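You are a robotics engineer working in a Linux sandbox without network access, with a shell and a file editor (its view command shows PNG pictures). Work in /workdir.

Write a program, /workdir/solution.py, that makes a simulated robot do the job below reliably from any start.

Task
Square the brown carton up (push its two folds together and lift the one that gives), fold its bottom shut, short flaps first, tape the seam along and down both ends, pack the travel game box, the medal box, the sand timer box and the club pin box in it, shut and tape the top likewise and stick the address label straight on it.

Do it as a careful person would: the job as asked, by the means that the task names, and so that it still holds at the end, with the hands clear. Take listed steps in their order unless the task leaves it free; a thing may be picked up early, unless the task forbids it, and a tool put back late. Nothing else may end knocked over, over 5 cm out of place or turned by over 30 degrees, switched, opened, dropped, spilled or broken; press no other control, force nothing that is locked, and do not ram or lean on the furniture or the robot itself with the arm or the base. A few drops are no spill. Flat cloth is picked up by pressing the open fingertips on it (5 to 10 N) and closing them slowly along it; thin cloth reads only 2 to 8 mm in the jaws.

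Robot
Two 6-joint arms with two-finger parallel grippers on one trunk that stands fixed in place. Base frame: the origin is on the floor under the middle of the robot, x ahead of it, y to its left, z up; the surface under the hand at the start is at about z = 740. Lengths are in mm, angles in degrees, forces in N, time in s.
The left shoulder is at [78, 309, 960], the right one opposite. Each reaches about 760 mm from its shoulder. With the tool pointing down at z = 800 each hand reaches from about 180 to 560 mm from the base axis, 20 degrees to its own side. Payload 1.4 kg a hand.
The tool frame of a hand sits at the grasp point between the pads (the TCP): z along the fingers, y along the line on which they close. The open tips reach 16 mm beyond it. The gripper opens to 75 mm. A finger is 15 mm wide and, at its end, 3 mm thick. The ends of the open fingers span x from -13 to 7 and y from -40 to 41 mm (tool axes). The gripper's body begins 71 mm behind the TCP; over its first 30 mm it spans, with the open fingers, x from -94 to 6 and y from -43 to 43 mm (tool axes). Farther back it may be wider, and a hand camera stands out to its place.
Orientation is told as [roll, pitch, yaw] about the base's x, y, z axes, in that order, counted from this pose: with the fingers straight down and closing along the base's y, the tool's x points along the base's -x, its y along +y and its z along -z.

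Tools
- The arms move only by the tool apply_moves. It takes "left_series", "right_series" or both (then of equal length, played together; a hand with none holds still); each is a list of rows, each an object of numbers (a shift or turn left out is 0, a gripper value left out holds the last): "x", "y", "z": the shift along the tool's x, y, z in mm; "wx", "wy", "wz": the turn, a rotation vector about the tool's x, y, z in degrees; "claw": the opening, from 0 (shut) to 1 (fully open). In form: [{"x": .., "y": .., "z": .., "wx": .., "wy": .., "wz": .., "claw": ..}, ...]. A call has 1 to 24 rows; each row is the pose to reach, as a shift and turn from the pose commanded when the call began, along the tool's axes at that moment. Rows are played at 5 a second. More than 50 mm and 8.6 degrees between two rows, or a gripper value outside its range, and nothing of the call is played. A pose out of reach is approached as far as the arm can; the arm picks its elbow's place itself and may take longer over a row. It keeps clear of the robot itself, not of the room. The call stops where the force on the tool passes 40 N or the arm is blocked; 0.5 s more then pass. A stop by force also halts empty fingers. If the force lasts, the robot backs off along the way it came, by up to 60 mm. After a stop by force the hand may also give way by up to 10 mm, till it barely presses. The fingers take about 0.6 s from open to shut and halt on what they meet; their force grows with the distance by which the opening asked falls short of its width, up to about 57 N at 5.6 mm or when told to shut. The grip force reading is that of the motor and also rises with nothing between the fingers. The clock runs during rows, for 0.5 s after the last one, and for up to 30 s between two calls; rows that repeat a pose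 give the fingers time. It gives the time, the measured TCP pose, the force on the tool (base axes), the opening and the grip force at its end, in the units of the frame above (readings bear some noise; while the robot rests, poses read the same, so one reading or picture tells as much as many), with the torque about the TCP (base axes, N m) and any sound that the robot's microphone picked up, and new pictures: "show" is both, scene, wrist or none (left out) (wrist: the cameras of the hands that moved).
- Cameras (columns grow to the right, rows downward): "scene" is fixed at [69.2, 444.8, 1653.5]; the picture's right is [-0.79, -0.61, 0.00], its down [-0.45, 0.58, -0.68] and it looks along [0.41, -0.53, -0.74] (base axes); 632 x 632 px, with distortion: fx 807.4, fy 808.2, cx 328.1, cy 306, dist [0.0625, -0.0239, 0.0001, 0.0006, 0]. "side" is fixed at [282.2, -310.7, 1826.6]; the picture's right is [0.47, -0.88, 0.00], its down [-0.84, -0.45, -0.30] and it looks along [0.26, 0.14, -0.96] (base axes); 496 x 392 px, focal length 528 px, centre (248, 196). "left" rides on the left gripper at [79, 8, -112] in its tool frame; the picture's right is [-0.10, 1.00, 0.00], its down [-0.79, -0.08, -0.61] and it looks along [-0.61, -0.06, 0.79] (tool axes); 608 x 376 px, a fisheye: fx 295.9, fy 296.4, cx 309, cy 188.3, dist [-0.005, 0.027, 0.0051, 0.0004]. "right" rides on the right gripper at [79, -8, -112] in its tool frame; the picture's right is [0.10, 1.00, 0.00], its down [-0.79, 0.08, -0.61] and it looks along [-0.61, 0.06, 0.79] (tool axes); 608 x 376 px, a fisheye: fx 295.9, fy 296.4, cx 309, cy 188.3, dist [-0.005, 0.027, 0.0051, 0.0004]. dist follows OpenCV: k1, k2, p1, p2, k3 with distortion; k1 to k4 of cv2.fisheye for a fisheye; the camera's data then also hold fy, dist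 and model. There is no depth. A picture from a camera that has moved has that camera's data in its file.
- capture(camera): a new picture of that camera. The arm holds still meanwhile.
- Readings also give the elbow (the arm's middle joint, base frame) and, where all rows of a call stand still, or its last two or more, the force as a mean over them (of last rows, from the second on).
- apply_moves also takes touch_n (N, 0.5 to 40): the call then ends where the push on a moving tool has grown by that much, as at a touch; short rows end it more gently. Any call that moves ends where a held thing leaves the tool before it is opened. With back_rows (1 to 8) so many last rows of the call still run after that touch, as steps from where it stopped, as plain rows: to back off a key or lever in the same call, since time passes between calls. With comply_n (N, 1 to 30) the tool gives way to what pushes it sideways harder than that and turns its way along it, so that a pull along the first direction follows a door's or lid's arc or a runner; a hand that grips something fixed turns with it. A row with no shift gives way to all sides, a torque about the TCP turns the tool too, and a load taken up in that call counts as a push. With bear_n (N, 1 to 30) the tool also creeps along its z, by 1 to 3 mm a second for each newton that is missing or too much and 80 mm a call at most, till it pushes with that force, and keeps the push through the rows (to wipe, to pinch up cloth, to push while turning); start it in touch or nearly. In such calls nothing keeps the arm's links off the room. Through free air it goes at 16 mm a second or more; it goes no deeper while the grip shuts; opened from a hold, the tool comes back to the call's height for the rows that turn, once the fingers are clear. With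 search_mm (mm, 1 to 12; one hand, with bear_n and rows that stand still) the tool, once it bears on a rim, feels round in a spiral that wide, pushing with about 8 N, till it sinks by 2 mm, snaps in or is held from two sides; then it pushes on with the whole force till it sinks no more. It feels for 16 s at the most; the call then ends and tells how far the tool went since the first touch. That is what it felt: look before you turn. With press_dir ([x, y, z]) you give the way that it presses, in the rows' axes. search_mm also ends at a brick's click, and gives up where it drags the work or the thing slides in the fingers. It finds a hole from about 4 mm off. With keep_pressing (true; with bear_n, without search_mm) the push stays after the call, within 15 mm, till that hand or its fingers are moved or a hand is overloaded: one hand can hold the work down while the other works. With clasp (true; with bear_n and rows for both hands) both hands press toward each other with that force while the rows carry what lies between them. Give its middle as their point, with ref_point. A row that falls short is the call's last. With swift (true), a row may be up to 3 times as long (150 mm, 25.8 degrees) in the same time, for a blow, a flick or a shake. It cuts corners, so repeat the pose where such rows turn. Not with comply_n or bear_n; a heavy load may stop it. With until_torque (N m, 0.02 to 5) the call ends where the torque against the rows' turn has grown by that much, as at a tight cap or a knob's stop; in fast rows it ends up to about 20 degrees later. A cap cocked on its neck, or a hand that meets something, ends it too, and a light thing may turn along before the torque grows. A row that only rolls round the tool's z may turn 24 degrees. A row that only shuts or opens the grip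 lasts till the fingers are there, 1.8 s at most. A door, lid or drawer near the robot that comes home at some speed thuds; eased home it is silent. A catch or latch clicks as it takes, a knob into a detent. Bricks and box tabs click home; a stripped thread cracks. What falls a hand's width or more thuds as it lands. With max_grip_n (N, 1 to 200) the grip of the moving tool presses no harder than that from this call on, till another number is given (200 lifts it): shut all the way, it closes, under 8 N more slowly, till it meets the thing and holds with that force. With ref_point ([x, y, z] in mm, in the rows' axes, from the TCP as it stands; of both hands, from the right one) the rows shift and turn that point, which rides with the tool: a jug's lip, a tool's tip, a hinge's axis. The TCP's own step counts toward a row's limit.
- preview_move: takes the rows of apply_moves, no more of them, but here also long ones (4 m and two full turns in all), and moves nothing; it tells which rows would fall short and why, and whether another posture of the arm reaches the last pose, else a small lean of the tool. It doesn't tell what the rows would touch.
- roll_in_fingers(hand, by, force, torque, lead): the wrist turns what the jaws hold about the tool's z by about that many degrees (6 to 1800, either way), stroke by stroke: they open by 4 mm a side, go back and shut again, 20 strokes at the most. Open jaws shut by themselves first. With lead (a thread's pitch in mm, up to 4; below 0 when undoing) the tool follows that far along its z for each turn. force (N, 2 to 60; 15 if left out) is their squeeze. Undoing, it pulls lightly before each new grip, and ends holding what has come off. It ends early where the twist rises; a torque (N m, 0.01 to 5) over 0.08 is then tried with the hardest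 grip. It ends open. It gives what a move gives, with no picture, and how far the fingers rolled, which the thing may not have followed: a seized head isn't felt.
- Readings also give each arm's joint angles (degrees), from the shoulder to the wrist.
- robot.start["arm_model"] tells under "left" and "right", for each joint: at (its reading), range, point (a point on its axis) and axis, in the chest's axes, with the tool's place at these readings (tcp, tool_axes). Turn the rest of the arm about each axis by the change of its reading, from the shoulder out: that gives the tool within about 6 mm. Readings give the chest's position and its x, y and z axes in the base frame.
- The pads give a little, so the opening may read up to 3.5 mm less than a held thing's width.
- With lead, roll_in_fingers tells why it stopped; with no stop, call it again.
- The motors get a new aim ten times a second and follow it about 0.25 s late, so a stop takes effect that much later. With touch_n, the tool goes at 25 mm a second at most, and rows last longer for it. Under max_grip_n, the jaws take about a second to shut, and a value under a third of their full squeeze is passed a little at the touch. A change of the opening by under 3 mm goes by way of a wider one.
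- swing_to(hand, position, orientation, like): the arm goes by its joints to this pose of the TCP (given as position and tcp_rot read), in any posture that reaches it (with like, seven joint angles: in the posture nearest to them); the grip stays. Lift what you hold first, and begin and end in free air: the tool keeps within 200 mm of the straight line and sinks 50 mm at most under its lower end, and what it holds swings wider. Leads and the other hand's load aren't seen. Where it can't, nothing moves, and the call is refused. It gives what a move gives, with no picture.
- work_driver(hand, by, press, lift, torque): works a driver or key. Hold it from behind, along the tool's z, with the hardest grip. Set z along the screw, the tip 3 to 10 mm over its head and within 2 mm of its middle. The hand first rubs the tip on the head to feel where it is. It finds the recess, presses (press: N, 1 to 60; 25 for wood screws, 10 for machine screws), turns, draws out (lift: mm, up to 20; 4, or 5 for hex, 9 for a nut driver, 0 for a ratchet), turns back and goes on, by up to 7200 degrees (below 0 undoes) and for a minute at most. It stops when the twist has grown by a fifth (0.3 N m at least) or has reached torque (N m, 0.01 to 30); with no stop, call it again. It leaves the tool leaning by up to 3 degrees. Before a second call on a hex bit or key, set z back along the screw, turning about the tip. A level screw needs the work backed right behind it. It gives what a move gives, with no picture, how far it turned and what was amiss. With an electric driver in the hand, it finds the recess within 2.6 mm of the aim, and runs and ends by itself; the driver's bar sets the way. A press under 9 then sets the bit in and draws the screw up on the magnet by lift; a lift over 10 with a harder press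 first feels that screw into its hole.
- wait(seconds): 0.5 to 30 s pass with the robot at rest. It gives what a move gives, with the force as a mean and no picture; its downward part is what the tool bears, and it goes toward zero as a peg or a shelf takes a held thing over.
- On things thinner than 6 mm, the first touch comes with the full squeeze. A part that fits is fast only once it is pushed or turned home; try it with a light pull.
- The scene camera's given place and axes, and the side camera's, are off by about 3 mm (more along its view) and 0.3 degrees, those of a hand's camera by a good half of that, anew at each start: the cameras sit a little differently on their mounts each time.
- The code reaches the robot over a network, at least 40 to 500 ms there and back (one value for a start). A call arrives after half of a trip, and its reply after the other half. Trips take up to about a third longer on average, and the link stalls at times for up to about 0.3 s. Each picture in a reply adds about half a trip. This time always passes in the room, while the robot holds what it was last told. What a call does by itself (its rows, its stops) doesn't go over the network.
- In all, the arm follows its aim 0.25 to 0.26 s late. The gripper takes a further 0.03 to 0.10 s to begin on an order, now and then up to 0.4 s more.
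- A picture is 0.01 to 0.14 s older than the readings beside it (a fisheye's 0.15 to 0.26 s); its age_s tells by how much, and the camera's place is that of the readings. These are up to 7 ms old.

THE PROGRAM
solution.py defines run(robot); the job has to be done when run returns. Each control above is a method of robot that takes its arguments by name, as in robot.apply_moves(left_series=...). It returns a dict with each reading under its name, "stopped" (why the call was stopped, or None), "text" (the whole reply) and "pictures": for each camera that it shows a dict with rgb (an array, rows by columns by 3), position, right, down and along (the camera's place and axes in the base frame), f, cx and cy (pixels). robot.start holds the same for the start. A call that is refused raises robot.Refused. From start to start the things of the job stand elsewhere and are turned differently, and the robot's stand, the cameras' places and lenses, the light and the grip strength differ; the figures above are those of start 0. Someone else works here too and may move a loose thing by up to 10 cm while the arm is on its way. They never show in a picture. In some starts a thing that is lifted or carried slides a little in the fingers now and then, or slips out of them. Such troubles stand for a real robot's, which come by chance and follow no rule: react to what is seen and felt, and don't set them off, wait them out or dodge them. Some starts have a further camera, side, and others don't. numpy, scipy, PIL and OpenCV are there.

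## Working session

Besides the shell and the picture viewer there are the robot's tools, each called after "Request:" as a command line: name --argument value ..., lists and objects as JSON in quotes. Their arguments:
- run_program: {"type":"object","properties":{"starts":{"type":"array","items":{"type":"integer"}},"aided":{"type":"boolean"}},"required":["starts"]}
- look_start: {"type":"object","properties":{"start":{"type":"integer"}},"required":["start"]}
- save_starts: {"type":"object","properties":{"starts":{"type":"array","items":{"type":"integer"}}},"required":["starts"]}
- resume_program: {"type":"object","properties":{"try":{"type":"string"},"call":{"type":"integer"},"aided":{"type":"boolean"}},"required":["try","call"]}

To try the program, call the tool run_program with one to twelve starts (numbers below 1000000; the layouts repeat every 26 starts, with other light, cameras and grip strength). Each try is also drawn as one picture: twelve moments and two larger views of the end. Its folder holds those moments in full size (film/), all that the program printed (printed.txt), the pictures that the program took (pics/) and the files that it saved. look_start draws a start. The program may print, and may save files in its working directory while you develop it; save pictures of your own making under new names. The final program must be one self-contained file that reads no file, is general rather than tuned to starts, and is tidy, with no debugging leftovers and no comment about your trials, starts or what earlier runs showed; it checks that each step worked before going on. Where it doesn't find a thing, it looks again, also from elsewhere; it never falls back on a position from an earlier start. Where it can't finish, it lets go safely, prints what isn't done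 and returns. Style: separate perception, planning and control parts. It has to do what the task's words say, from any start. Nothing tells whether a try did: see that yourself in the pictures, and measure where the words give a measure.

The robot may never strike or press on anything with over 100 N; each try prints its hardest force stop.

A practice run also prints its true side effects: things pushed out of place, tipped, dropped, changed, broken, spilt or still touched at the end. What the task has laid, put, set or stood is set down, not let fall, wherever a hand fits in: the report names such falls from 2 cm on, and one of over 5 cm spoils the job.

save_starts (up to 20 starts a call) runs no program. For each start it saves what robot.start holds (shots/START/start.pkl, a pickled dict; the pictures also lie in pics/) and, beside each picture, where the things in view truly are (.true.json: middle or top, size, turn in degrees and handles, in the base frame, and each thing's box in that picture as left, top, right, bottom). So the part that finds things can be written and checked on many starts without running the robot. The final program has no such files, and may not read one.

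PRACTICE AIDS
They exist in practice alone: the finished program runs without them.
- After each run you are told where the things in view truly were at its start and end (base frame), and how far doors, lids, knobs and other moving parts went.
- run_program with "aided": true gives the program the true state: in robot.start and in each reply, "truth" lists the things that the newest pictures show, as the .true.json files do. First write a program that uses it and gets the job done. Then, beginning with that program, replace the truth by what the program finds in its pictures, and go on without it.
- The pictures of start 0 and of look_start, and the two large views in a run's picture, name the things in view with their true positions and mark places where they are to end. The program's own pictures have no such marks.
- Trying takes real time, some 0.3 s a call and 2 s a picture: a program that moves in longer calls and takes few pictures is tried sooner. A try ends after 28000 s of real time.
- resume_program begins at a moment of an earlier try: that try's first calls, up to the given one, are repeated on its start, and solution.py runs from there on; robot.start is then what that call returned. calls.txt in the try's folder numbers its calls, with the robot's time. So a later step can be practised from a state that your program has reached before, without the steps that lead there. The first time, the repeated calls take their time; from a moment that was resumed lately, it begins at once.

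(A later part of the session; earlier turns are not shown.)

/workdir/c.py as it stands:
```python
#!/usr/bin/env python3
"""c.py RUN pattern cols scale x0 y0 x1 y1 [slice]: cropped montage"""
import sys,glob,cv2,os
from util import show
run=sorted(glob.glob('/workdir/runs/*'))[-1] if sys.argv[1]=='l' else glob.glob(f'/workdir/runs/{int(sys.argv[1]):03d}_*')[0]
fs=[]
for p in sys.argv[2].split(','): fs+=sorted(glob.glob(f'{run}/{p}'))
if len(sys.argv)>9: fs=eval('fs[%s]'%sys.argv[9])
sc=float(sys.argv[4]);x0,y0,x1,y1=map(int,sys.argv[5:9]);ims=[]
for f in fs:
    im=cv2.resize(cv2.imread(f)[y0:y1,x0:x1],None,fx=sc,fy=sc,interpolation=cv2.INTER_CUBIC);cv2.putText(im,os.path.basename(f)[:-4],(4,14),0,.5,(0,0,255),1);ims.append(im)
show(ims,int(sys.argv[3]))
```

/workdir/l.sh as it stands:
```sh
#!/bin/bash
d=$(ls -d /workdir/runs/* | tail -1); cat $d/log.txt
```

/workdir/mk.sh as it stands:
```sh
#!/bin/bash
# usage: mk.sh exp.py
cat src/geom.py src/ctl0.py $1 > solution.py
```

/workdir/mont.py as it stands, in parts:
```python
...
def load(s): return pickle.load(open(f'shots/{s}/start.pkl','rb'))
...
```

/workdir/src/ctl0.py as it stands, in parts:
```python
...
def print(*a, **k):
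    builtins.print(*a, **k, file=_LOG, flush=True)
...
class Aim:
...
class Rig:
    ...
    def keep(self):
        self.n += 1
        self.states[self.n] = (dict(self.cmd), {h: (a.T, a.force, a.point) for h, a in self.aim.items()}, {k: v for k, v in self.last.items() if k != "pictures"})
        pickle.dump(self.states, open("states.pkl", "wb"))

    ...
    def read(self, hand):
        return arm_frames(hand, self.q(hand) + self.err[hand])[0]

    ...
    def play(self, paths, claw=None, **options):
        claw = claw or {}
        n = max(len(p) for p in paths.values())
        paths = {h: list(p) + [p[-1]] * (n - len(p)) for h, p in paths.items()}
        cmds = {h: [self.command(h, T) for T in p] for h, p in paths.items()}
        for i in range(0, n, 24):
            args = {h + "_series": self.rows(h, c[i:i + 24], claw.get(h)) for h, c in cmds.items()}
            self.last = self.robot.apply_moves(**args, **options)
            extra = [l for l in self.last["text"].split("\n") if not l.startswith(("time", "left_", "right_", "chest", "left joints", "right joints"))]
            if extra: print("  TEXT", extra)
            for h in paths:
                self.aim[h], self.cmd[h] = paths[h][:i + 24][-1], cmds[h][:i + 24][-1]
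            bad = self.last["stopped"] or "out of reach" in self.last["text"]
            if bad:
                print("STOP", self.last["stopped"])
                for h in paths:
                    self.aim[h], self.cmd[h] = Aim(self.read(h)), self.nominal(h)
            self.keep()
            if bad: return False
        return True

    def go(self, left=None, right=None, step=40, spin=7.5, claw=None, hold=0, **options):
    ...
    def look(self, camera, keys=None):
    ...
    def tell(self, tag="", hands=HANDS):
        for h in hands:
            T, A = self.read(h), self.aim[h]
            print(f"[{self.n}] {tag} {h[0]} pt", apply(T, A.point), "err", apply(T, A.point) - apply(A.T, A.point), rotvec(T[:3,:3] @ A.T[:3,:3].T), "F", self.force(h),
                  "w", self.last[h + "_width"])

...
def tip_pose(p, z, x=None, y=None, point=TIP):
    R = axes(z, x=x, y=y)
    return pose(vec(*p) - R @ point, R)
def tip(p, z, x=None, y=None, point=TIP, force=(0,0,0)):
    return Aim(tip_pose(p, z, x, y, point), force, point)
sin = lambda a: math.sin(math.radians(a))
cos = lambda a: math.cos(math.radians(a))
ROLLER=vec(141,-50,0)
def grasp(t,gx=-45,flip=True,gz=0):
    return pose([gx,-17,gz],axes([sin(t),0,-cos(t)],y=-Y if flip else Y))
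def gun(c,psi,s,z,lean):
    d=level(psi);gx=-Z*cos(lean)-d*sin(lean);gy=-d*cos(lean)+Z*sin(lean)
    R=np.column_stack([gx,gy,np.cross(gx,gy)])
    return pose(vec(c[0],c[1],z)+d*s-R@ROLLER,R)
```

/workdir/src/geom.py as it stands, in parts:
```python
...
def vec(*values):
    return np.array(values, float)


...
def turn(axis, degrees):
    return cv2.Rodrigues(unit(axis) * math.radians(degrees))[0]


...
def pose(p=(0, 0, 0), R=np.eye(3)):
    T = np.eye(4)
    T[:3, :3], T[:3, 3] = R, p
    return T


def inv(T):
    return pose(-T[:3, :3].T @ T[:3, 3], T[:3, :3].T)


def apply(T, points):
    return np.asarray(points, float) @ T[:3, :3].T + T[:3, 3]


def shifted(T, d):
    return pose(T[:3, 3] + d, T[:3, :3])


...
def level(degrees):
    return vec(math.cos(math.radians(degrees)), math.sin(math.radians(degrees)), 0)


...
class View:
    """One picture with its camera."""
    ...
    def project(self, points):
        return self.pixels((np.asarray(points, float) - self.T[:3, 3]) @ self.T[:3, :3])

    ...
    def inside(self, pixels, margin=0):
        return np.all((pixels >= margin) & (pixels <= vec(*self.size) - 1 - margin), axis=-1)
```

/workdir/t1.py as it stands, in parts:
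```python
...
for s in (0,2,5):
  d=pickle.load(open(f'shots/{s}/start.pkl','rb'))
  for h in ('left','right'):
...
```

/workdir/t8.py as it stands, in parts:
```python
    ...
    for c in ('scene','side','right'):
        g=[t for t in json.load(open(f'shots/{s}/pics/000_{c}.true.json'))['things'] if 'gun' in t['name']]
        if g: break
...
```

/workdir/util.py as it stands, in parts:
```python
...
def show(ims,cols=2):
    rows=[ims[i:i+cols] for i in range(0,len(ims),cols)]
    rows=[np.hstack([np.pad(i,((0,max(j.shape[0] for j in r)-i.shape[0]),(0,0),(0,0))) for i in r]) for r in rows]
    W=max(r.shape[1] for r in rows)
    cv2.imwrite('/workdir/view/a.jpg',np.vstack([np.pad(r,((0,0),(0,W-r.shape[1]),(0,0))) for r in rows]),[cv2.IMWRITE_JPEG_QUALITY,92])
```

Request:
resume_program --try "017_start19" --call 19 --aided true

```text
start 19: the program ran to its end; ended at 97 s after 30 calls; force stops 0; side effects: prize carton left is still touched; prize gun is still touched; picture: runs/018_start19/film.png
truly, at the start (base frame, mm): brown carton middle [385.0, -185.0, 742.0], turned -90.0 degrees; travel game box middle [277.0, 9.0, 757.0], turned -129.0 degrees; brown carton inside top [340.0, -185.0, 818.0], turned -90.0 degrees; medal box middle [562.0, -93.0, 753.0], turned -63.0 degrees; sand timer box middle [274.0, 145.0, 757.0], turned 165.0 degrees; club pin box middle [452.0, 147.0, 752.0], turned -104.0 degrees; address label middle [526.0, 70.0, 815.0], turned -90.0 degrees; brown carton left bottom flap middle [300.0, -150.0, 748.0], turned to 0.0 degrees (shut 90.0, open 0.0); brown carton front bottom flap middle [296.0, -185.0, 742.0], turned to 0.0 degrees (shut 90.0, open 0.0); brown carton left wall middle [385.0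, -150.0, 748.0], turned to 2.0 degrees (shut 90.0, open 0.0); label feeder middle [561.0, 70.0, 777.0], turned -90.0 degrees; brown carton left top flap middle [470.0, -150.0, 748.0], turned to 0.0 degrees (shut 90.0, open 0.0); brown carton back bottom flap middle [296.0, -335.0, 751.0], turned to 0.0 degrees (shut 90.0, open 0.0); brown carton front top flap middle [474.0, -185.0, 742.0], turned to 0.0 degrees (shut 90.0, open 0.0); brown carton back wall middle [385.0, -335.0, 751.0], turned to 178.0 degrees (shut 90.0, open 0.0); brown carton right bottom flap middle [300.0, -370.0, 744.0], turned to -0.0 degrees (shut 90.0, open 0.0)
truly, at the end (base frame, mm): travel game box middle [277.0, 9.0, 757.0], turned -129.0 degrees; brown carton inside top [344.0, -191.0, 818.0], turned -91.0 degrees; medal box middle [562.0, -93.0, 753.0], turned -63.0 degrees; sand timer box middle [274.0, 145.0, 757.0], turned 165.0 degrees; club pin box middle [452.0, 147.0, 752.0], turned -104.0 degrees; address label middle [526.0, 70.0, 815.0], turned -90.0 degrees; brown carton left wall middle [389.0, -157.0, 748.0], turned to 2.0 degrees (shut 90.0, open 0.0); red tape gun middle [401.0, -444.0, 857.0], turned 92.0 degrees; brown carton left bottom flap middle [304.0, -155.0, 748.0], turned to 0.0 degrees (shut 90.0, open 0.0); brown carton left top flap middle [474.0, -158.0, 748.0], turned to 0.0 degrees (shut 90.0, open 0.0); brown carton front bottom flap middle [300.0, -191.0, 742.0], turned to 0.1 degrees (shut 90.0, open 0.0); brown carton front top flap middle [477.0, -193.0, 742.0], turned to 0.1 degrees (shut 90.0, open 0.0); brown carton right wall middle [386.0, -377.0, 744.0], turned to 2.0 degrees (shut 90.0, open 0.0); brown carton back wall middle [386.0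, -342.0, 751.0], turned to 178.0 degrees (shut 90.0, open 0.0); brown carton back top flap middle [475.0, -343.0, 751.0], turned to 0.0 degrees (shut 90.0, open 0.0); brown carton back bottom flap middle [297.0, -340.0, 751.0], turned to 0.0 degrees (shut 90.0, open 0.0)
truly, parts that move: brown carton left bottom flap turns from 90 (shut) to 0 (open) degrees: 0 at the start, 0 to 0 on the way, 0 at the end; brown carton front bottom flap turns from 90 (shut) to 0 (open) degrees: 0 at the start, 0 to 0.1 on the way, 0.1 at the end; brown carton left wall turns from 90 (shut) to 0 (open) degrees: 2 at the start, 2 to 2 on the way, 2 at the end; brown carton left top flap turns from 90 (shut) to 0 (open) degrees: 0 at the start, 0 to 0 on the way, 0 at the end; brown carton back bottom flap turns from 90 (shut) to 0 (open) degrees: 0 at the start, 0 to 0 on the way, 0 at the end; brown carton front top flap turns from 90 (shut) to 0 (open) degrees: 0 at the start, 0 to 0.1 on the way, 0.1 at the end; brown carton back wall turns from 90 (shut) to 0 (open) degrees: 178 at the start, 178 to 178 on the way, 178 at the end; brown carton right bottom flap turns from 90 (shut) to 0 (open) degrees: -0 at the start, -0 to -0 on the way, -0 at the end
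```

```bash
cd /workdir; ./l.sh; ./c.py l 'pics/*scene.png' 5 1.0 190 230 450 500 1:; cp view/a.jpg view/b.jpg; ./c.py l 'pics/*side.png' 5 1.3 120 60 320 260 1:; python3 -c "
import cv2;from util import show;show([cv2.imread('view/b.jpg'),cv2.imread('view/a.jpg')],1)"
```

```text
LEAN 50
[21] press r pt [ 402. -392.  759.] err [ 2.  8. -5.] [ 1.4 -0.1  0.5] F [  1.7  -1.2 -14.6] w 21.8
[22] roll r pt [ 393.5 -344.   757.8] err [-6.5 -4.  -6.2] [ 0.   0.9 -0.3] F [-0.7  1.7 -9.9] w 21.8
[23] lift r pt [ 398.9 -331.2  796.2] err [-1.1 -1.2 -3.8] [-0.   0.4 -0.1] F [-1.8  1.6  2. ] w 21.8
  [24] T: red tape gun@[405, -256, 925] yaw -91 tilt 90 z[780, 1071]
LEAN 5
[27] press r pt [ 395.6 -403.4  764.9] err [-4.4 -3.4  0.9] [-0.6  0.6 -0.3] F [  2.5   0.8 -17.2] w 21.8
[28] roll r pt [ 400.5 -358.5  765.6] err [  0.5 -18.5   1.6] [-2.8  0.1 -0.9] F [  0.7   1.5 -12.6] w 21.8
[29] lift r pt [ 398.5 -329.3  796.9] err [-1.5  0.7 -3.1] [0.3 0.3 0. ] F [-1.  -0.3  1.7] w 21.8
  [30] T: red tape gun@[400, -367, 938] yaw -101 tilt 89 z[779, 1096]
LEAN -20
[33] press r pt [ 400.2 -387.3  762.8] err [ 0.2 -7.3 -1.2] [-1.1  0.1 -0.4] F [  1.1   1.1 -14.5] w 21.8
[34] roll r pt [ 409.7 -340.6  763.7] err [  9.7 -20.6  -0.3] [-3.2 -1.2 -1. ] F [  0.6   1.4 -12.4] w 21.8
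[35] lift r pt [ 398.7 -310.9  797.4] err [-1.3 -0.9 -2.6] [ 0.1  0.4 -0.3] F [-0.5 -0.4  0.8] w 21.8
  [36] T: red tape gun@[401, -404, 909] yaw 91 tilt 89 z[743, 1075]
LEAN -36
[39] press r pt [ 401.4 -391.3  758.1] err [  1.4 -11.3  -5.9] [-2.3  0.  -0.4] F [  1.    1.  -13.8] w 22.1
[40] roll r pt [ 405.1 -334.5  758.6] err [  5.1 -14.5  -5.4] [-2.3 -0.5 -0.6] F [  0.9   1.3 -12.2] w 22.1
[41] lift r pt [ 398.6 -311.2  796. ] err [-1.4 -1.2 -4. ] [-0.2  0.4 -0.3] F [-0.5 -0.6  0.9] w 21.8
  [42] T: red tape gun@[401, -432, 878] yaw 90 tilt 89 z[717, 1039]
LEAN -46
[45] press r pt [ 405.7 -397.4  754.8] err [  5.7 -17.4  -9.2] [-3.9 -0.8 -0.4] F [  0.1   1.  -13.8] w 22.4
[46] roll r pt [ 425.3 -369.2  755.9] err [ 25.3 -49.2  -8.1] [-9.1 -4.5 -1.6] F [  1.8   4.5 -15.2] w 22.6
[47] lift r pt [ 398.2 -309.3  797.8] err [-1.8  0.7 -2.2] [0.3 0.3 0.1] F [ 0.6 -0.1  0.2] w 21.8
  [48] T: red tape gun@[401, -444, 857] yaw 92 tilt 88 z[705, 1008]
[{'name': 'red tape gun', 'centre': [401.0, -444.0, 857.0], 'size': [307.0, 125.0, 58.0], 'yaw': 92.0, 'tilt': 88, 'foot_top_z': [705.0, 1009.0], 'handles': [[403.0, -500.0, 934.0]]}]
```

View /workdir/view/a.jpg

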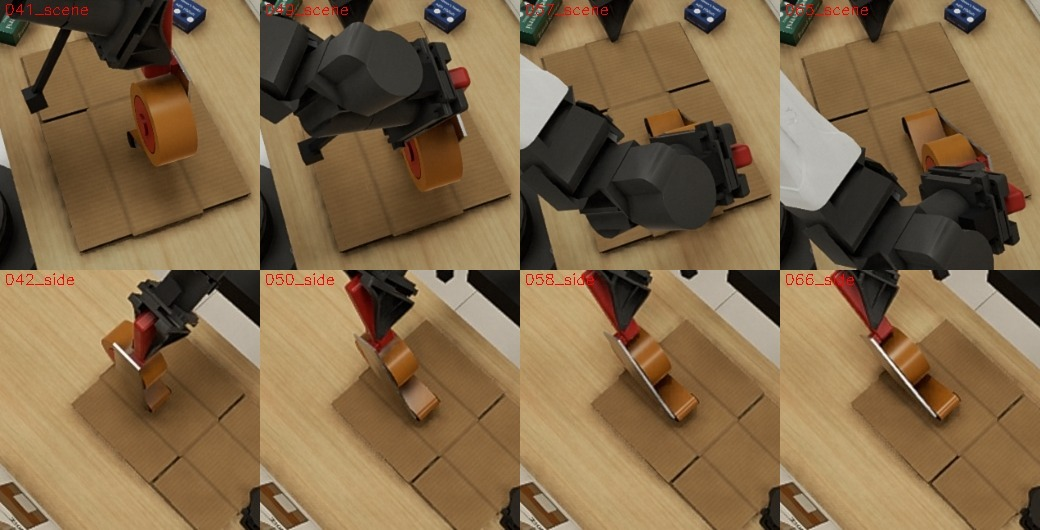

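```bash
cd /workdir; cat > exp/e10.py <<'E'
def run(robot):
    g = Rig(robot,state=(17,19))
    H=grasp(30,-55,gz=-3)
    g.load["right"]=(4.2,apply(inv(H),[20,0,0]))
    P=apply(inv(H),ROLLER)
    A=lambda x,y,z,lean,f=(0,0,0),psi=90: Aim(gun((x,y),psi,0,z,lean)@H,f,P)
    L=lambda z,f=0: tip([300,-110,z],[0.3,-0.5,-0.8],x=[-1,0,0],force=(0,0,-f))
    def test(x,y,lean,psi=90,n=60,z=764):
        d=level(psi)*n
        g.go(right=A(x,y,800,lean,psi=psi),step=30)
        g.go(right=[A(x,y,z+2,lean,psi=psi),A(x,y,z,lean,(0,0,-10),psi)],step=8,hold=3); g.tell("press",["right"])
        g.go(right=A(x+d[0],y+d[1],z,lean,(0,0,-10),psi),step=8); g.tell("roll",["right"])
        g.go(right=A(x+d[0],y+d[1],800,lean,psi=psi),step=8); g.tell("lift",["right"]); g.look("scene",["gun"]); g.look("side")
    test(500,-420,30)
    test(440,-560,30,z=752)
    g.go(left=shifted(g.aim["left"].T,[0,150,150]))
    test(400,-200,20,120,z=761)
    print([t for t in g.seen["truth"] if "tape" in t["name"]])
E
./mk.sh exp/e10.py
```

```text
(no output)
```

Request:
resume_program --try "017_start19" --call 19 --aided true

```text
start 19: the program ran to its end; ended at 78 s after 19 calls; force stops 0; side effects: prize gun is still touched; picture: runs/019_start19/film.png
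truly, at the start (base frame, mm): brown carton middle [385.0, -185.0, 742.0], turned -90.0 degrees; travel game box middle [277.0, 9.0, 757.0], turned -129.0 degrees; brown carton inside top [340.0, -185.0, 818.0], turned -90.0 degrees; medal box middle [562.0, -93.0, 753.0], turned -63.0 degrees; sand timer box middle [274.0, 145.0, 757.0], turned 165.0 degrees; club pin box middle [452.0, 147.0, 752.0], turned -104.0 degrees; address label middle [526.0, 70.0, 815.0], turned -90.0 degrees; brown carton left bottom flap middle [300.0, -150.0, 748.0], turned to 0.0 degrees (shut 90.0, open 0.0); brown carton front bottom flap middle [296.0, -185.0, 742.0], turned to 0.0 degrees (shut 90.0, open 0.0); brown carton left wall middle [385.0, -150.0, 748.0], turned to 2.0 degrees (shut 90.0, open 0.0); label feeder middle [561.0, 70.0, 777.0], turned -90.0 degrees; brown carton left top flap middle [470.0, -150.0, 748.0], turned to 0.0 degrees (shut 90.0, open 0.0); brown carton back bottom flap middle [296.0, -335.0, 751.0], turned to 0.0 degrees (shut 90.0, open 0.0); brown carton front top flap middle [474.0, -185.0, 742.0], turned to 0.0 degrees (shut 90.0, open 0.0); brown carton back wall middle [385.0, -335.0, 751.0], turned to 178.0 degrees (shut 90.0, open 0.0); brown carton right bottom flap middle [300.0, -370.0, 744.0], turned to -0.0 degrees (shut 90.0, open 0.0)
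truly, at the end (base frame, mm): brown carton middle [386.0, -185.0, 742.0], turned -90.0 degrees; travel game box middle [277.0, 9.0, 757.0], turned -129.0 degrees; brown carton inside top [341.0, -185.0, 818.0], turned -90.0 degrees; medal box middle [562.0, -93.0, 753.0], turned -63.0 degrees; sand timer box middle [274.0, 145.0, 757.0], turned 165.0 degrees; club pin box middle [452.0, 147.0, 752.0], turned -104.0 degrees; address label middle [526.0, 70.0, 815.0], turned -90.0 degrees; red tape gun middle [375.0, -148.0, 939.0], turned -62.0 degrees; label feeder middle [561.0, 70.0, 777.0], turned -90.0 degrees; brown carton left wall middle [386.0, -150.0, 748.0], turned to 2.0 degrees (shut 90.0, open 0.0); brown carton left bottom flap middle [301.0, -150.0, 748.0], turned to 0.0 degrees (shut 90.0, open 0.0); brown carton left top flap middle [471.0, -149.0, 748.0], turned to 0.0 degrees (shut 90.0, open 0.0); brown carton front bottom flap middle [297.0, -185.0, 742.0], turned to 0.0 degrees (shut 90.0, open 0.0); brown carton front top flap middle [475.0, -185.0, 742.0], turned to 0.1 degrees (shut 90.0, open 0.0); brown carton back wall middle [386.0, -335.0, 751.0], turned to 178.0 degrees (shut 90.0, open 0.0); brown carton back bottom flap middle [298.0, -335.0, 751.0], turned to 0.0 degrees (shut 90.0, open 0.0)
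truly, parts that move: brown carton left bottom flap turns from 90 (shut) to 0 (open) degrees: 0 at the start, 0 to 0 on the way, 0 at the end; brown carton front bottom flap turns from 90 (shut) to 0 (open) degrees: 0 at the start, 0 to 0 on the way, 0 at the end; brown carton left wall turns from 90 (shut) to 0 (open) degrees: 2 at the start, 2 to 2 on the way, 2 at the end; brown carton left top flap turns from 90 (shut) to 0 (open) degrees: 0 at the start, 0 to 0 on the way, 0 at the end; brown carton back bottom flap turns from 90 (shut) to 0 (open) degrees: 0 at the start, 0 to 0 on the way, 0 at the end; brown carton front top flap turns from 90 (shut) to 0 (open) degrees: 0 at the start, 0 to 0.1 on the way, 0.1 at the end; brown carton back wall turns from 90 (shut) to 0 (open) degrees: 178 at the start, 178 to 178 on the way, 178 at the end; brown carton right bottom flap turns from 90 (shut) to 0 (open) degrees: -0 at the start, -0 to -0 on the way, -0 at the end
```

```bash
cd /workdir; ./l.sh; ./c.py l 'pics/*scene.png' 5 1.3 190 200 500 540 1:; cp view/a.jpg view/b.jpg; ./c.py l 'pics/*side.png' 5 1.5 100 40 370 280 1:; python3 -c "
import cv2;from util import show;show([cv2.imread('view/b.jpg'),cv2.imread('view/a.jpg')],1)"
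```

```text
[21] press r pt [ 502.5 -418.1  768.9] err [2.5 1.9 4.9] [ 0.2 -0.4  0.2] F [  2.1  -1.  -12.8] w 21.8
[22] roll r pt [ 494.  -374.2  766.9] err [ -6.  -14.2   2.9] [-1.9  0.6 -0.8] F [  0.2   1.1 -10.3] w 21.8
[23] lift r pt [ 497.8 -360.7  795.5] err [-2.2 -0.7 -4.5] [ 0.2  0.5 -0.1] F [-1.   0.5  1.8] w 21.8
  [24] T: red tape gun@[501, -336, 935] yaw -92 tilt 89 z[771, 1100]
[27] press r pt [ 441.5 -562.6  757.9] err [ 1.5 -2.6  5.9] [-0.5 -0.3 -0. ] F [  2.   -1.  -12.8] w 21.8
[28] roll r pt [ 437.1 -512.5  756.5] err [ -2.9 -12.5   4.5] [-1.8  0.3 -0.7] F [-0.2  1.5 -9.4] w 21.8
[29] lift r pt [ 439.2 -497.   796.4] err [-0.8  3.  -3.6] [0.6 0.3 0.1] F [-0.6  0.1  1. ] w 21.8
  [30] T: red tape gun@[440, -472, 934] yaw -92 tilt 89 z[770, 1099]
[34] press r pt [ 407.3 -196.   769.4] err [7.3 4.  8.4] [ 0.5 -1.2  0.2] F [  1.9   0.7 -13.3] w 21.8
[35] roll r pt [ 380.8 -158.3  767.4] err [ 10.8 -10.2   6.4] [-1.3 -1.7 -0.4] F [-1.2  0.9 -9.8] w 21.8
[36] lift r pt [ 369.1 -146.7  798. ] err [-0.9  1.3 -2. ] [ 0.2  0.3 -0. ] F [-0.6 -0.4  1.3] w 21.8
  [37] T: red tape gun@[375, -148, 939] yaw -62 tilt 89 z[773, 1105]
[{'name': 'red tape gun', 'centre': [375.0, -148.0, 939.0], 'size': [307.0, 125.0, 58.0], 'yaw': -62.0, 'tilt': 89, 'foot_top_z': [773.0, 1105.0], 'handles': [[352.0, -105.0, 1021.0]]}]
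```

View /workdir/view/a.jpg

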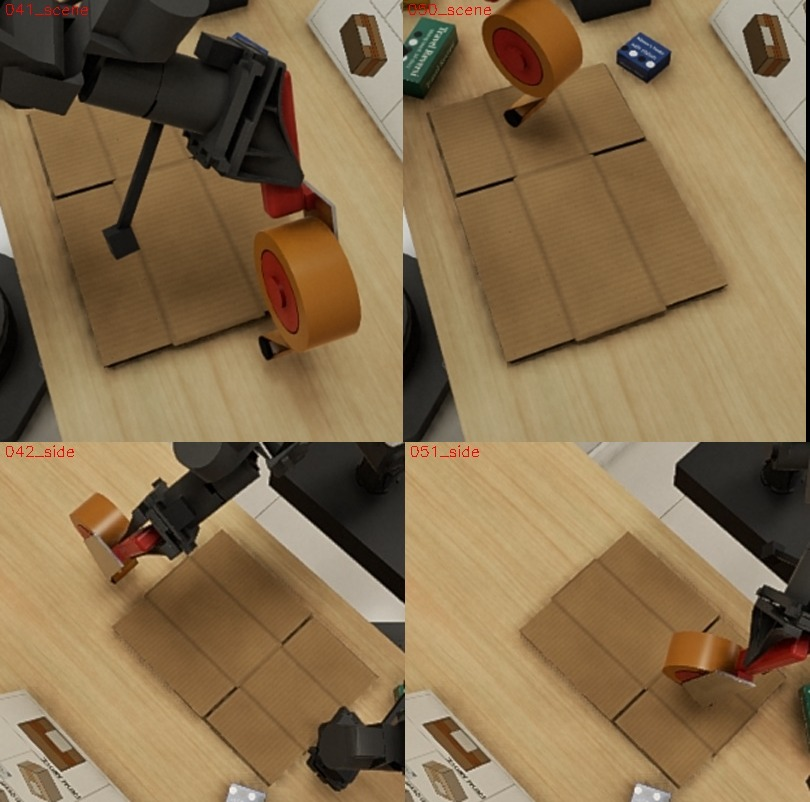

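```bash
cd /workdir
cat > t9.py <<'E'
from util import *
ims=[]
for s in range(26):
    S=pickle.load(open(f'shots/{s}/start.pkl','rb'))
    v=View(S['pictures']['side']);w=View(S['pictures']['scene'])
    sc=0.27
    ys=np.arange(380,-760,-1/sc);xs=np.arange(860,150,-1/sc)
    Yg,Xg=np.meshgrid(ys,xs);P=np.stack([Xg,Yg,Xg*0+745],-1)
    uv=v.project(P).astype(np.float32);im=cv2.remap(v.rgb[:,:,::-1].copy(),uv[...,0],uv[...,1],cv2.INTER_LINEAR)
    u2=w.project(P).astype(np.float32);i2=cv2.remap(w.rgb[:,:,::-1].copy(),u2[...,0],u2[...,1],cv2.INTER_LINEAR)
    m=~v.inside(uv);im[m]=i2[m]
    px=lambda p:(int((380-p[1])*sc),int((860-p[0])*sc))
    T={}
    for c in ('scene','side','left','right'):
        T.update({t['name']:t for t in json.load(open(f'shots/{s}/pics/000_{c}.true.json'))['things']})
    for n,t in T.items():
        if 'box' in n or 'feeder' in n or n=='brown carton':
            c=vec(*t['centre']);sz=vec(*t['size'])
            if n=='brown carton': c=c+75*level(t['yaw']);sz=vec(370,250,0)
            cs=apply(pose(c,turn(Z,t['yaw'])),np.array([[1,1,0],[1,-1,0],[-1,-1,0],[-1,1,0]])*sz/2)
            cv2.polylines(im,[np.array([px(p) for p in cs])],True,(255,0,0),1)
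    cv2.circle(im,px((60,300)),int(650*sc),(0,160,0));cv2.circle(im,px((60,-300)),int(500*sc),(0,0,200))
    cv2.putText(im,str(s),(3,15),0,.5,(0,0,255),2);ims.append(im)
show(ims,5)
E
python3 t9.py
```

```text
(no output)
```

View /workdir/view/a.jpg

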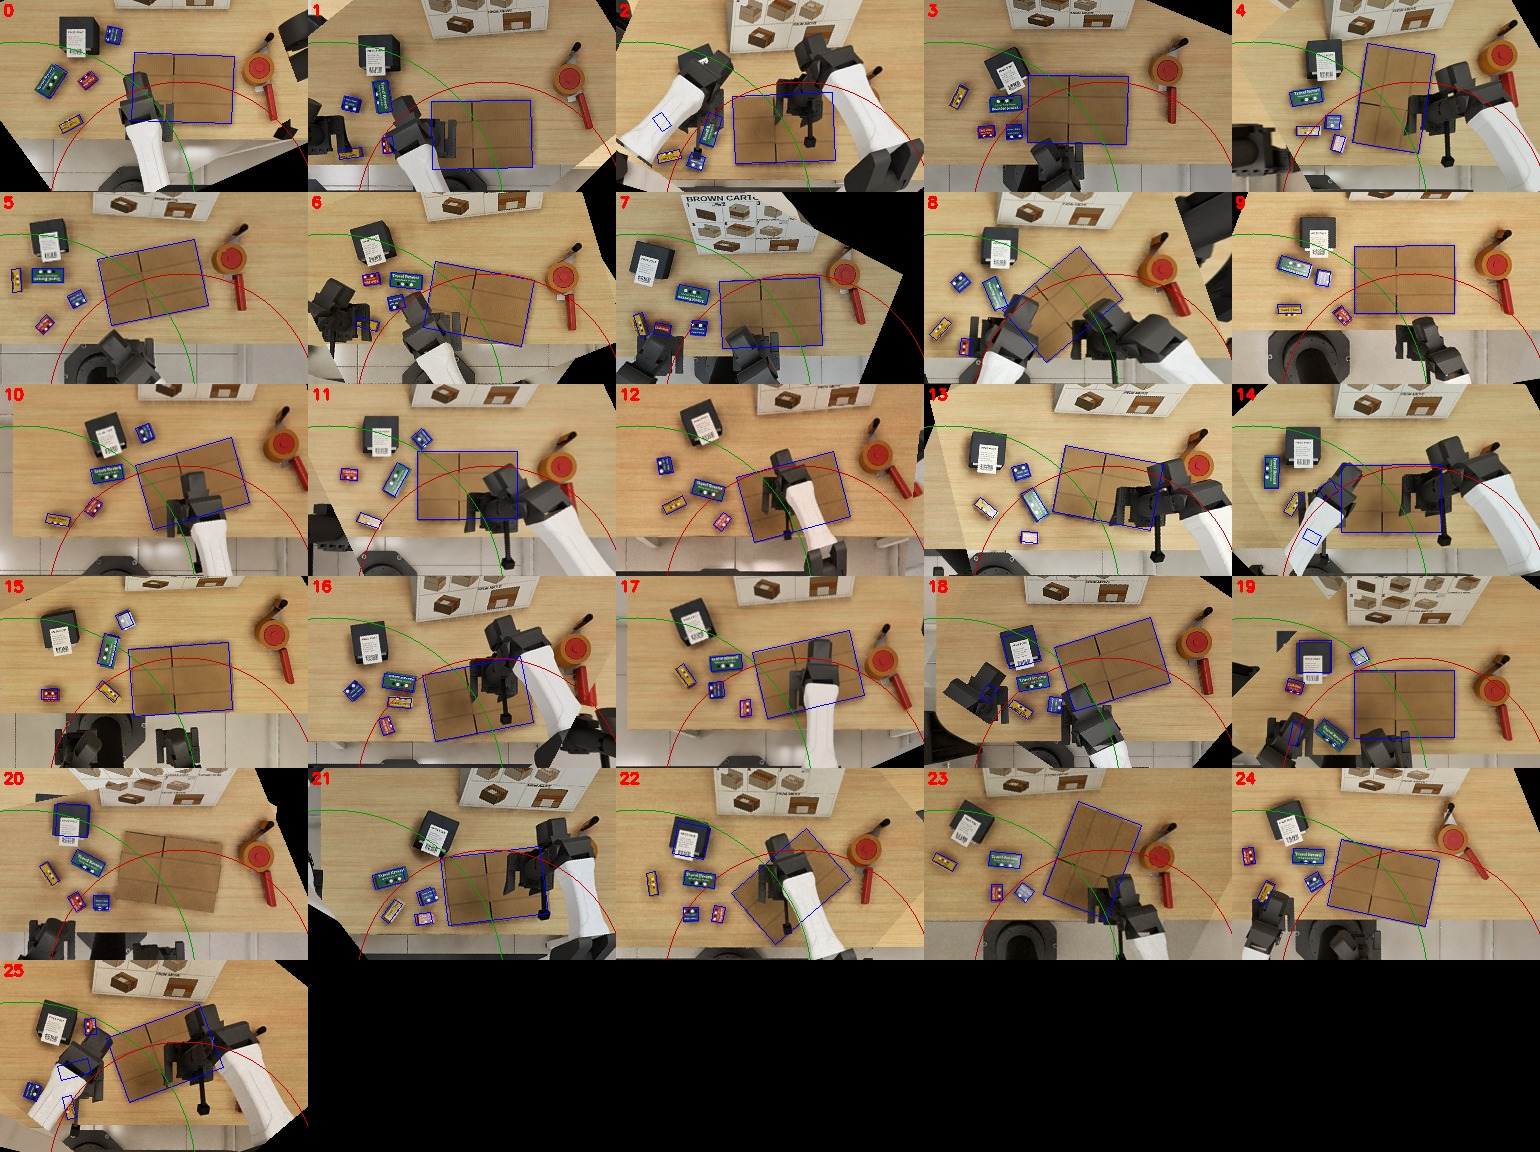

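```bash
cd /workdir; cat > exp/e11.py <<'E'
def run(robot):
    g = Rig(robot, state=(14,17))
    cx, ya, yb = 385, -175, -395
    Z_ = lambda s,t: vec(0.1,-s*sin(t),-cos(t))
    K=["right wall","left wall"]
    R = lambda y,z,t,f=(0,0,0): tip([cx,y,z], Z_(-1,t), x=[-1,0,0], point=vec(0,5,9), force=f)
    a,b=g.aim["left"],g.aim["right"]
    g.go(left=tip([cx,-168,744], vec(0.3,-0.65,-0.7), x=[-1,0,0],force=(0,-3,0)),right=Aim(shifted(b.T,[0,-100,0]),(0,2.5,-3),b.point),step=10); g.tell(); g.look("side",K)
    def at(th,f):
        return R(yb-150*cos(th)-1,743.5+150*sin(th)+3,-25,f)
    g.go(right=at(100,(0,1,-5)),step=8); g.tell(); g.look("side",K)
    g.go(left=[shifted(g.aim["left"].T,[0,70,50]),tip_pose([330,200,950],-Z,x=-X)])
    for top in (140,150):
        g.go(right=[at(t,(0,0.5,-3)) for t in range(105,top+1,5)],step=10,hold=1); g.tell("top",["right"]); g.look("side",K)
        g.go(right=[at(t,(0,0,-2)) for t in range(top,104,-5)],step=10); g.tell("back",["right"]); g.look("side",K)
        g.go(right=[at(t,(0,0,-1)) for t in range(100,84,-5)],step=6); g.look("side",K)
        g.go(right=shifted(g.aim["right"].T,[0,-10,20]),step=5); g.look("side",K)
        g.go(right=[at(80,(0,0,-1)),at(90,(0,1,-4)),at(100,(0,1,-4))] if top==140 else shifted(g.aim["right"].T,[0,-40,40]),step=6); g.look("side",K)
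E
./mk.sh exp/e11.py
```

```text
(no output)
```

Request:
resume_program --try "014_start19" --call 17 --aided true

```text
start 19: the program ran to its end; ended at 73 s after 25 calls; force stops 1, the hardest at 40 N; side effects: none; picture: runs/020_start19/film.png
truly, at the start (base frame, mm): brown carton middle [385.0, -185.0, 742.0], turned -90.0 degrees; travel game box middle [277.0, 9.0, 757.0], turned -129.0 degrees; brown carton inside top [340.0, -185.0, 818.0], turned -90.0 degrees; medal box middle [562.0, -93.0, 753.0], turned -63.0 degrees; sand timer box middle [274.0, 145.0, 757.0], turned 165.0 degrees; club pin box middle [452.0, 147.0, 752.0], turned -104.0 degrees; address label middle [526.0, 70.0, 815.0], turned -90.0 degrees; brown carton left bottom flap middle [300.0, -150.0, 748.0], turned to 0.0 degrees (shut 90.0, open 0.0); brown carton front bottom flap middle [296.0, -185.0, 742.0], turned to 0.0 degrees (shut 90.0, open 0.0); brown carton left wall middle [385.0, -150.0, 748.0], turned to 2.0 degrees (shut 90.0, open 0.0); label feeder middle [561.0, 70.0, 777.0], turned -90.0 degrees; brown carton left top flap middle [470.0, -150.0, 748.0], turned to 0.0 degrees (shut 90.0, open 0.0); brown carton back bottom flap middle [296.0, -335.0, 751.0], turned to 0.0 degrees (shut 90.0, open 0.0); brown carton front top flap middle [474.0, -185.0, 742.0], turned to 0.0 degrees (shut 90.0, open 0.0); brown carton back wall middle [385.0, -335.0, 751.0], turned to 178.0 degrees (shut 90.0, open 0.0); brown carton right bottom flap middle [300.0, -370.0, 744.0], turned to -0.0 degrees (shut 90.0, open 0.0)
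truly, at the end (base frame, mm): brown carton middle [387.0, -169.0, 742.0], turned -90.0 degrees; travel game box middle [277.0, 9.0, 757.0], turned -129.0 degrees; brown carton inside top [342.0, -169.0, 818.0], turned -90.0 degrees; medal box middle [562.0, -93.0, 753.0], turned -63.0 degrees; sand timer box middle [274.0, 145.0, 757.0], turned 165.0 degrees; club pin box middle [452.0, 147.0, 752.0], turned -104.0 degrees; address label middle [526.0, 70.0, 815.0], turned -90.0 degrees; brown carton back wall middle [387.0, -304.0, 811.0], turned to 154.3 degrees (shut 90.0, open 0.0); brown carton right wall middle [387.0, -348.0, 775.0], turned to 25.7 degrees (shut 90.0, open 0.0); brown carton back bottom flap middle [298.0, -304.0, 811.0], turned to 0.0 degrees (shut 90.0, open 0.0); brown carton right bottom flap middle [302.0, -347.0, 774.0], turned to -0.0 degrees (shut 90.0, open 0.0); brown carton back top flap middle [476.0, -304.0, 811.0], turned to 0.0 degrees (shut 90.0, open 0.0); brown carton right top flap middle [472.0, -348.0, 774.0], turned to -0.0 degrees (shut 90.0, open 0.0); red tape gun middle [414.0, -586.0, 769.0], turned 10.0 degrees; label feeder middle [561.0, 70.0, 777.0], turned -90.0 degrees; brown carton front bottom flap middle [298.0, -169.0, 742.0], turned to 0.0 degrees (shut 90.0, open 0.0)
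truly, parts that move: brown carton left bottom flap turns from 90 (shut) to 0 (open) degrees: 0 at the start, 0 to 0 on the way, 0 at the end; brown carton front bottom flap turns from 90 (shut) to 0 (open) degrees: 0 at the start, 0 to 0 on the way, 0 at the end; brown carton left wall turns from 90 (shut) to 0 (open) degrees: 2 at the start, 2 to 92.1 on the way, 25.7 at the end; brown carton left top flap turns from 90 (shut) to 0 (open) degrees: 0 at the start, 0 to 0 on the way, 0 at the end; brown carton back bottom flap turns from 90 (shut) to 0 (open) degrees: 0 at the start, 0 to 0 on the way, 0 at the end; brown carton front top flap turns from 90 (shut) to 0 (open) degrees: 0 at the start, 0 to 0.2 on the way, 0.2 at the end; brown carton back wall turns from 90 (shut) to 0 (open) degrees: 178 at the start, 87.9 to 178 on the way, 154.3 at the end; brown carton right bottom flap turns from 90 (shut) to 0 (open) degrees: -0 at the start, -0 to -0 on the way, -0 at the end
```

```bash
cd /workdir; ./l.sh
```

```text
  TEXT ['stops so far: 1, the hardest at 40 N', 'stopped in row 5 (left hand): the force on the tool passed its limit at 40 N (the readings are from after the stop); the commanded pose is now the measured one']
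STOP stopped in row 5 (left hand): the force on the tool passed its limit at 40 N (the readings are from after the stop); the commanded pose is now the measured one
[18]  l pt [385.5 -79.7 738.9] err [0. 0. 0.] [0. 0. 0.] F [0.  0.2 0.2] w 0.0
[18]  r pt [ 384.7 -332.1  889.5] err [0. 0. 0.] [0. 0. 0.] F [-0. -0.  0.] w 0.0
  [19] T: c@[387, -195, 744] yaw -90 tilt 0 z[742, 746]; left wall=83.0; right wall=83.0
  TEXT ['stops so far: 1, the hardest at 40 N']
[20]  l pt [385.5 -79.7 738.9] err [0. 0. 0.] [0. 0. 0.] F [0.  0.2 0.2] w 0.0
[20]  r pt [ 384.1 -358.7  883.7] err [ -0.9  11.3 -10.5] [ 3.3  0.4 -0.1] F [-0.2 -0.6 -1.1] w 0.0
  [21] T: c@[388, -195, 742] yaw -90 tilt 0 z[740, 745]; left wall=70.5; right wall=70.5
  TEXT ['stops so far: 1, the hardest at 40 N']
  TEXT ['stops so far: 1, the hardest at 40 N']
[23] top r pt [ 385.1 -268.6  836.9] err [ 0.1 12.5 -6.1] [ 3.3  0.3 -0.3] F [ 0.4 -2.  -1.4] w 0.0
  [24] T: c@[387, -177, 742] yaw -90 tilt 0 z[740, 743]; left wall=34.4; right wall=34.4
  TEXT ['stops so far: 1, the hardest at 40 N']
[25] back r pt [ 385.3 -349.1  883. ] err [ 0.3  8.1 -8.3] [ 1.9  0.4 -0.3] F [-0.  -0.9  1.1] w 0.0
  [26] T: c@[387, -177, 742] yaw -90 tilt 0 z[740, 743]; left wall=34.3; right wall=34.3
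  TEXT ['stops so far: 1, the hardest at 40 N']
  [28] T: c@[387, -177, 742] yaw -90 tilt 0 z[740, 743]; right wall=34.3
  TEXT ['stops so far: 1, the hardest at 40 N']
  [30] T: c@[387, -177, 742] yaw -90 tilt 0 z[740, 743]; right wall=34.3
  TEXT ['stops so far: 1, the hardest at 40 N']
  [32] T: c@[387, -177, 742] yaw -90 tilt 0 z[740, 743]; left wall=34.3; right wall=34.3
  TEXT ['stops so far: 1, the hardest at 40 N']
[33] top r pt [ 386.1 -255.2  817.3] err [ 1.1 10.9 -4.2] [ 3.   0.1 -0.4] F [ 0.5 -1.8 -2.2] w 0.0
  [34] T: c@[387, -169, 742] yaw -90 tilt 0 z[740, 743]; left wall=25.7; right wall=25.7
  TEXT ['stops so far: 1, the hardest at 40 N']
[35] back r pt [ 384.6 -349.3  882.1] err [-0.4  7.9 -9.3] [ 1.8  0.7 -0.5] F [ 0.1 -0.7  1.5] w 0.0
  [36] T: c@[387, -169, 742] yaw -90 tilt 0 z[740, 743]; left wall=25.7; right wall=25.7
  TEXT ['stops so far: 1, the hardest at 40 N']
  [38] T: c@[387, -169, 742] yaw -90 tilt 0 z[740, 743]; right wall=25.7
  TEXT ['stops so far: 1, the hardest at 40 N']
  [40] T: c@[387, -169, 742] yaw -90 tilt 0 z[740, 743]; right wall=25.7
  TEXT ['stops so far: 1, the hardest at 40 N']
  [42] T: c@[387, -169, 742] yaw -90 tilt 0 z[740, 743]; right wall=25.7
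```

```bash
cd /workdir; sed -i 's/if not l.startswith(("time",/if not l.startswith(("stops so", "time",/' src/ctl0.py; python3 - <<'E'
s=open('exp/e11.py').read()
s=s.replace('''    g.go(left=tip([cx,-168,744]''','''    g.go(left=tip([cx,-70,757], vec(0.2,-0.6,-0.75), x=[-1,0,0],force=(0,-2,0)),right=Aim(b.T,(0,2.5,-3),b.point),step=6); g.tell(); g.look("side",K)
    g.go(left=tip([cx,-168,757]''').replace("force=(0,-3,0))","force=(0,-4,0))")
open('exp/e11.py','w').write(s)
E
./mk.sh exp/e11.py
```

```text
(no output)
```

Request:
resume_program --try "014_start19" --call 17 --aided true

```text
start 19: the program ran to its end; ended at 77 s after 27 calls; force stops 0; side effects: none; picture: runs/021_start19/film.png
truly, at the start (base frame, mm): brown carton middle [385.0, -185.0, 742.0], turned -90.0 degrees; travel game box middle [277.0, 9.0, 757.0], turned -129.0 degrees; brown carton inside top [340.0, -185.0, 818.0], turned -90.0 degrees; medal box middle [562.0, -93.0, 753.0], turned -63.0 degrees; sand timer box middle [274.0, 145.0, 757.0], turned 165.0 degrees; club pin box middle [452.0, 147.0, 752.0], turned -104.0 degrees; address label middle [526.0, 70.0, 815.0], turned -90.0 degrees; brown carton left bottom flap middle [300.0, -150.0, 748.0], turned to 0.0 degrees (shut 90.0, open 0.0); brown carton front bottom flap middle [296.0, -185.0, 742.0], turned to 0.0 degrees (shut 90.0, open 0.0); brown carton left wall middle [385.0, -150.0, 748.0], turned to 2.0 degrees (shut 90.0, open 0.0); label feeder middle [561.0, 70.0, 777.0], turned -90.0 degrees; brown carton left top flap middle [470.0, -150.0, 748.0], turned to 0.0 degrees (shut 90.0, open 0.0); brown carton back bottom flap middle [296.0, -335.0, 751.0], turned to 0.0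 degrees (shut 90.0, open 0.0); brown carton front top flap middle [474.0, -185.0, 742.0], turned to 0.0 degrees (shut 90.0, open 0.0); brown carton back wall middle [385.0, -335.0, 751.0], turned to 178.0 degrees (shut 90.0, open 0.0); brown carton right bottom flap middle [300.0, -370.0, 744.0], turned to -0.0 degrees (shut 90.0, open 0.0)
truly, at the end (base frame, mm): brown carton middle [386.0, -246.0, 742.0], turned -89.0 degrees; travel game box middle [277.0, 9.0, 757.0], turned -129.0 degrees; medal box middle [562.0, -93.0, 753.0], turned -63.0 degrees; sand timer box middle [274.0, 145.0, 757.0], turned 165.0 degrees; club pin box middle [452.0, 147.0, 752.0], turned -104.0 degrees; address label middle [526.0, 70.0, 815.0], turned -90.0 degrees; brown carton right wall middle [388.0, -359.0, 819.0], turned to 89.4 degrees (shut 90.0, open 0.0); brown carton right bottom flap middle [303.0, -360.0, 818.0], turned to -0.0 degrees (shut 90.0, open 0.0); brown carton right top flap middle [473.0, -358.0, 818.0], turned to -0.0 degrees (shut 90.0, open 0.0); brown carton back wall middle [386.0, -248.0, 895.0], turned to 90.6 degrees (shut 90.0, open 0.0); brown carton back bottom flap middle [297.0, -249.0, 895.0], turned to 0.0 degrees (shut 90.0, open 0.0); red tape gun middle [414.0, -586.0, 769.0], turned 10.0 degrees; brown carton back top flap middle [475.0, -246.0, 895.0], turned to 0.0 degrees (shut 90.0, open 0.0); brown carton front bottom flap middle [297.0, -248.0, 742.0], turned to 0.0 degrees (shut 90.0, open 0.0); label feeder middle [561.0, 70.0, 777.0], turned -90.0 degrees; brown carton front top flap middle [475.0, -245.0, 742.0], turned to 0.0 degrees (shut 90.0, open 0.0)
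truly, parts that move: brown carton left bottom flap turns from 90 (shut) to 0 (open) degrees: 0 at the start, 0 to 0 on the way, 0 at the end; brown carton front bottom flap turns from 90 (shut) to 0 (open) degrees: 0 at the start, 0 to 0.1 on the way, 0 at the end; brown carton left wall turns from 90 (shut) to 0 (open) degrees: 2 at the start, 2 to 135 on the way, 89.4 at the end; brown carton left top flap turns from 90 (shut) to 0 (open) degrees: 0 at the start, 0 to 0 on the way, 0 at the end; brown carton back bottom flap turns from 90 (shut) to 0 (open) degrees: 0 at the start, 0 to 0 on the way, 0 at the end; brown carton front top flap turns from 90 (shut) to 0 (open) degrees: 0 at the start, 0 to 0 on the way, 0 at the end; brown carton back wall turns from 90 (shut) to 0 (open) degrees: 178 at the start, 45 to 178 on the way, 90.6 at the end; brown carton right bottom flap turns from 90 (shut) to 0 (open) degrees: -0 at the start, -0 to -0 on the way, -0 at the end
```

```bash
cd /workdir; ./l.sh
```

```text
[18]  l pt [380.7 -68.2 749.1] err [-4.3  1.8 -7.9] [ 0.9  0.9 -0.3] F [ 0.1 -0.4  2.5] w 0.0
[18]  r pt [ 385.2 -291.4  895.6] err [0.2 6.5 0.1] [ 1.4 -0.2  0.4] F [ 0.2  1.  -3.8] w 0.0
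  [19] T: c@[387, -184, 746] yaw -89 tilt 2 z[740, 752]; left wall=92.8; right wall=92.8
[20]  l pt [ 380.  -170.7  756.8] err [-5.  -2.7 -0.2] [-0.2 -0.  -0.8] F [ 0.  -2.9  0.7] w 0.0
[20]  r pt [ 385.5 -393.9  895. ] err [ 0.5  4.  -0.4] [0.2 0.2 0.2] F [ 0.2  1.9 -3.6] w 0.0
  [21] T: c@[386, -284, 749] yaw -89 tilt 4 z[740, 757]; left wall=93.9; right wall=93.8
[22]  l pt [ 380.  -170.8  756.9] err [-5.  -2.8 -0.1] [-0.2  0.  -0.7] F [ 0.  -2.9  0.7] w 0.0
[22]  r pt [ 384.7 -368.7  893.8] err [-0.3  1.3 -0.4] [ 0.7 -0.1  0.1] F [ 0.   0.6 -4.9] w 0.0
  [23] T: c@[386, -284, 749] yaw -89 tilt 4 z[740, 758]; left wall=103.5; right wall=103.4
[25] top r pt [ 383.6 -286.6  846.4] err [-1.4 -5.5  3.5] [-0.5  0.4 -0.2] F [ 0.3  1.  -4.1] w 0.0
  [26] T: c@[386, -278, 742] yaw -89 tilt 0 z[740, 743]; left wall=135.0; right wall=135.0
[27] back r pt [ 383.7 -356.7  885.9] err [-1.3  0.5 -5.5] [ 0.4  0.6 -0.3] F [0.  0.7 0.7] w 0.0
  [28] T: c@[385, -274, 742] yaw -89 tilt 0 z[740, 743]; left wall=103.2; right wall=103.2
  [30] T: c@[385, -274, 742] yaw -89 tilt 0 z[740, 743]; right wall=82.9
  [32] T: c@[385, -274, 742] yaw -89 tilt 0 z[740, 743]; right wall=82.8
  [34] T: c@[385, -273, 742] yaw -89 tilt 0 z[740, 743]; left wall=97.9; right wall=97.9
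[35] top r pt [ 383.  -277.8  828.1] err [ -2.  -11.7   6.6] [-2.3  0.9  0.1] F [ 0.4  2.2 -5.1] w 0.0
  [36] T: c@[386, -252, 742] yaw -89 tilt 0 z[740, 743]; left wall=135.0; right wall=135.0
[37] back r pt [ 383.  -355.2  885.6] err [-2.   1.9 -5.8] [ 0.3  0.8 -0.1] F [0.1 0.6 0.6] w 0.0
  [38] T: c@[386, -246, 742] yaw -89 tilt 0 z[740, 743]; left wall=94.1; right wall=94.2
  [40] T: c@[386, -246, 742] yaw -89 tilt 0 z[740, 743]; left wall=89.4; right wall=89.4
  [42] T: c@[386, -246, 742] yaw -89 tilt 0 z[740, 743]; left wall=89.4; right wall=89.4
  [44] T: c@[386, -246, 742] yaw -89 tilt 0 z[740, 743]; right wall=89.4
```

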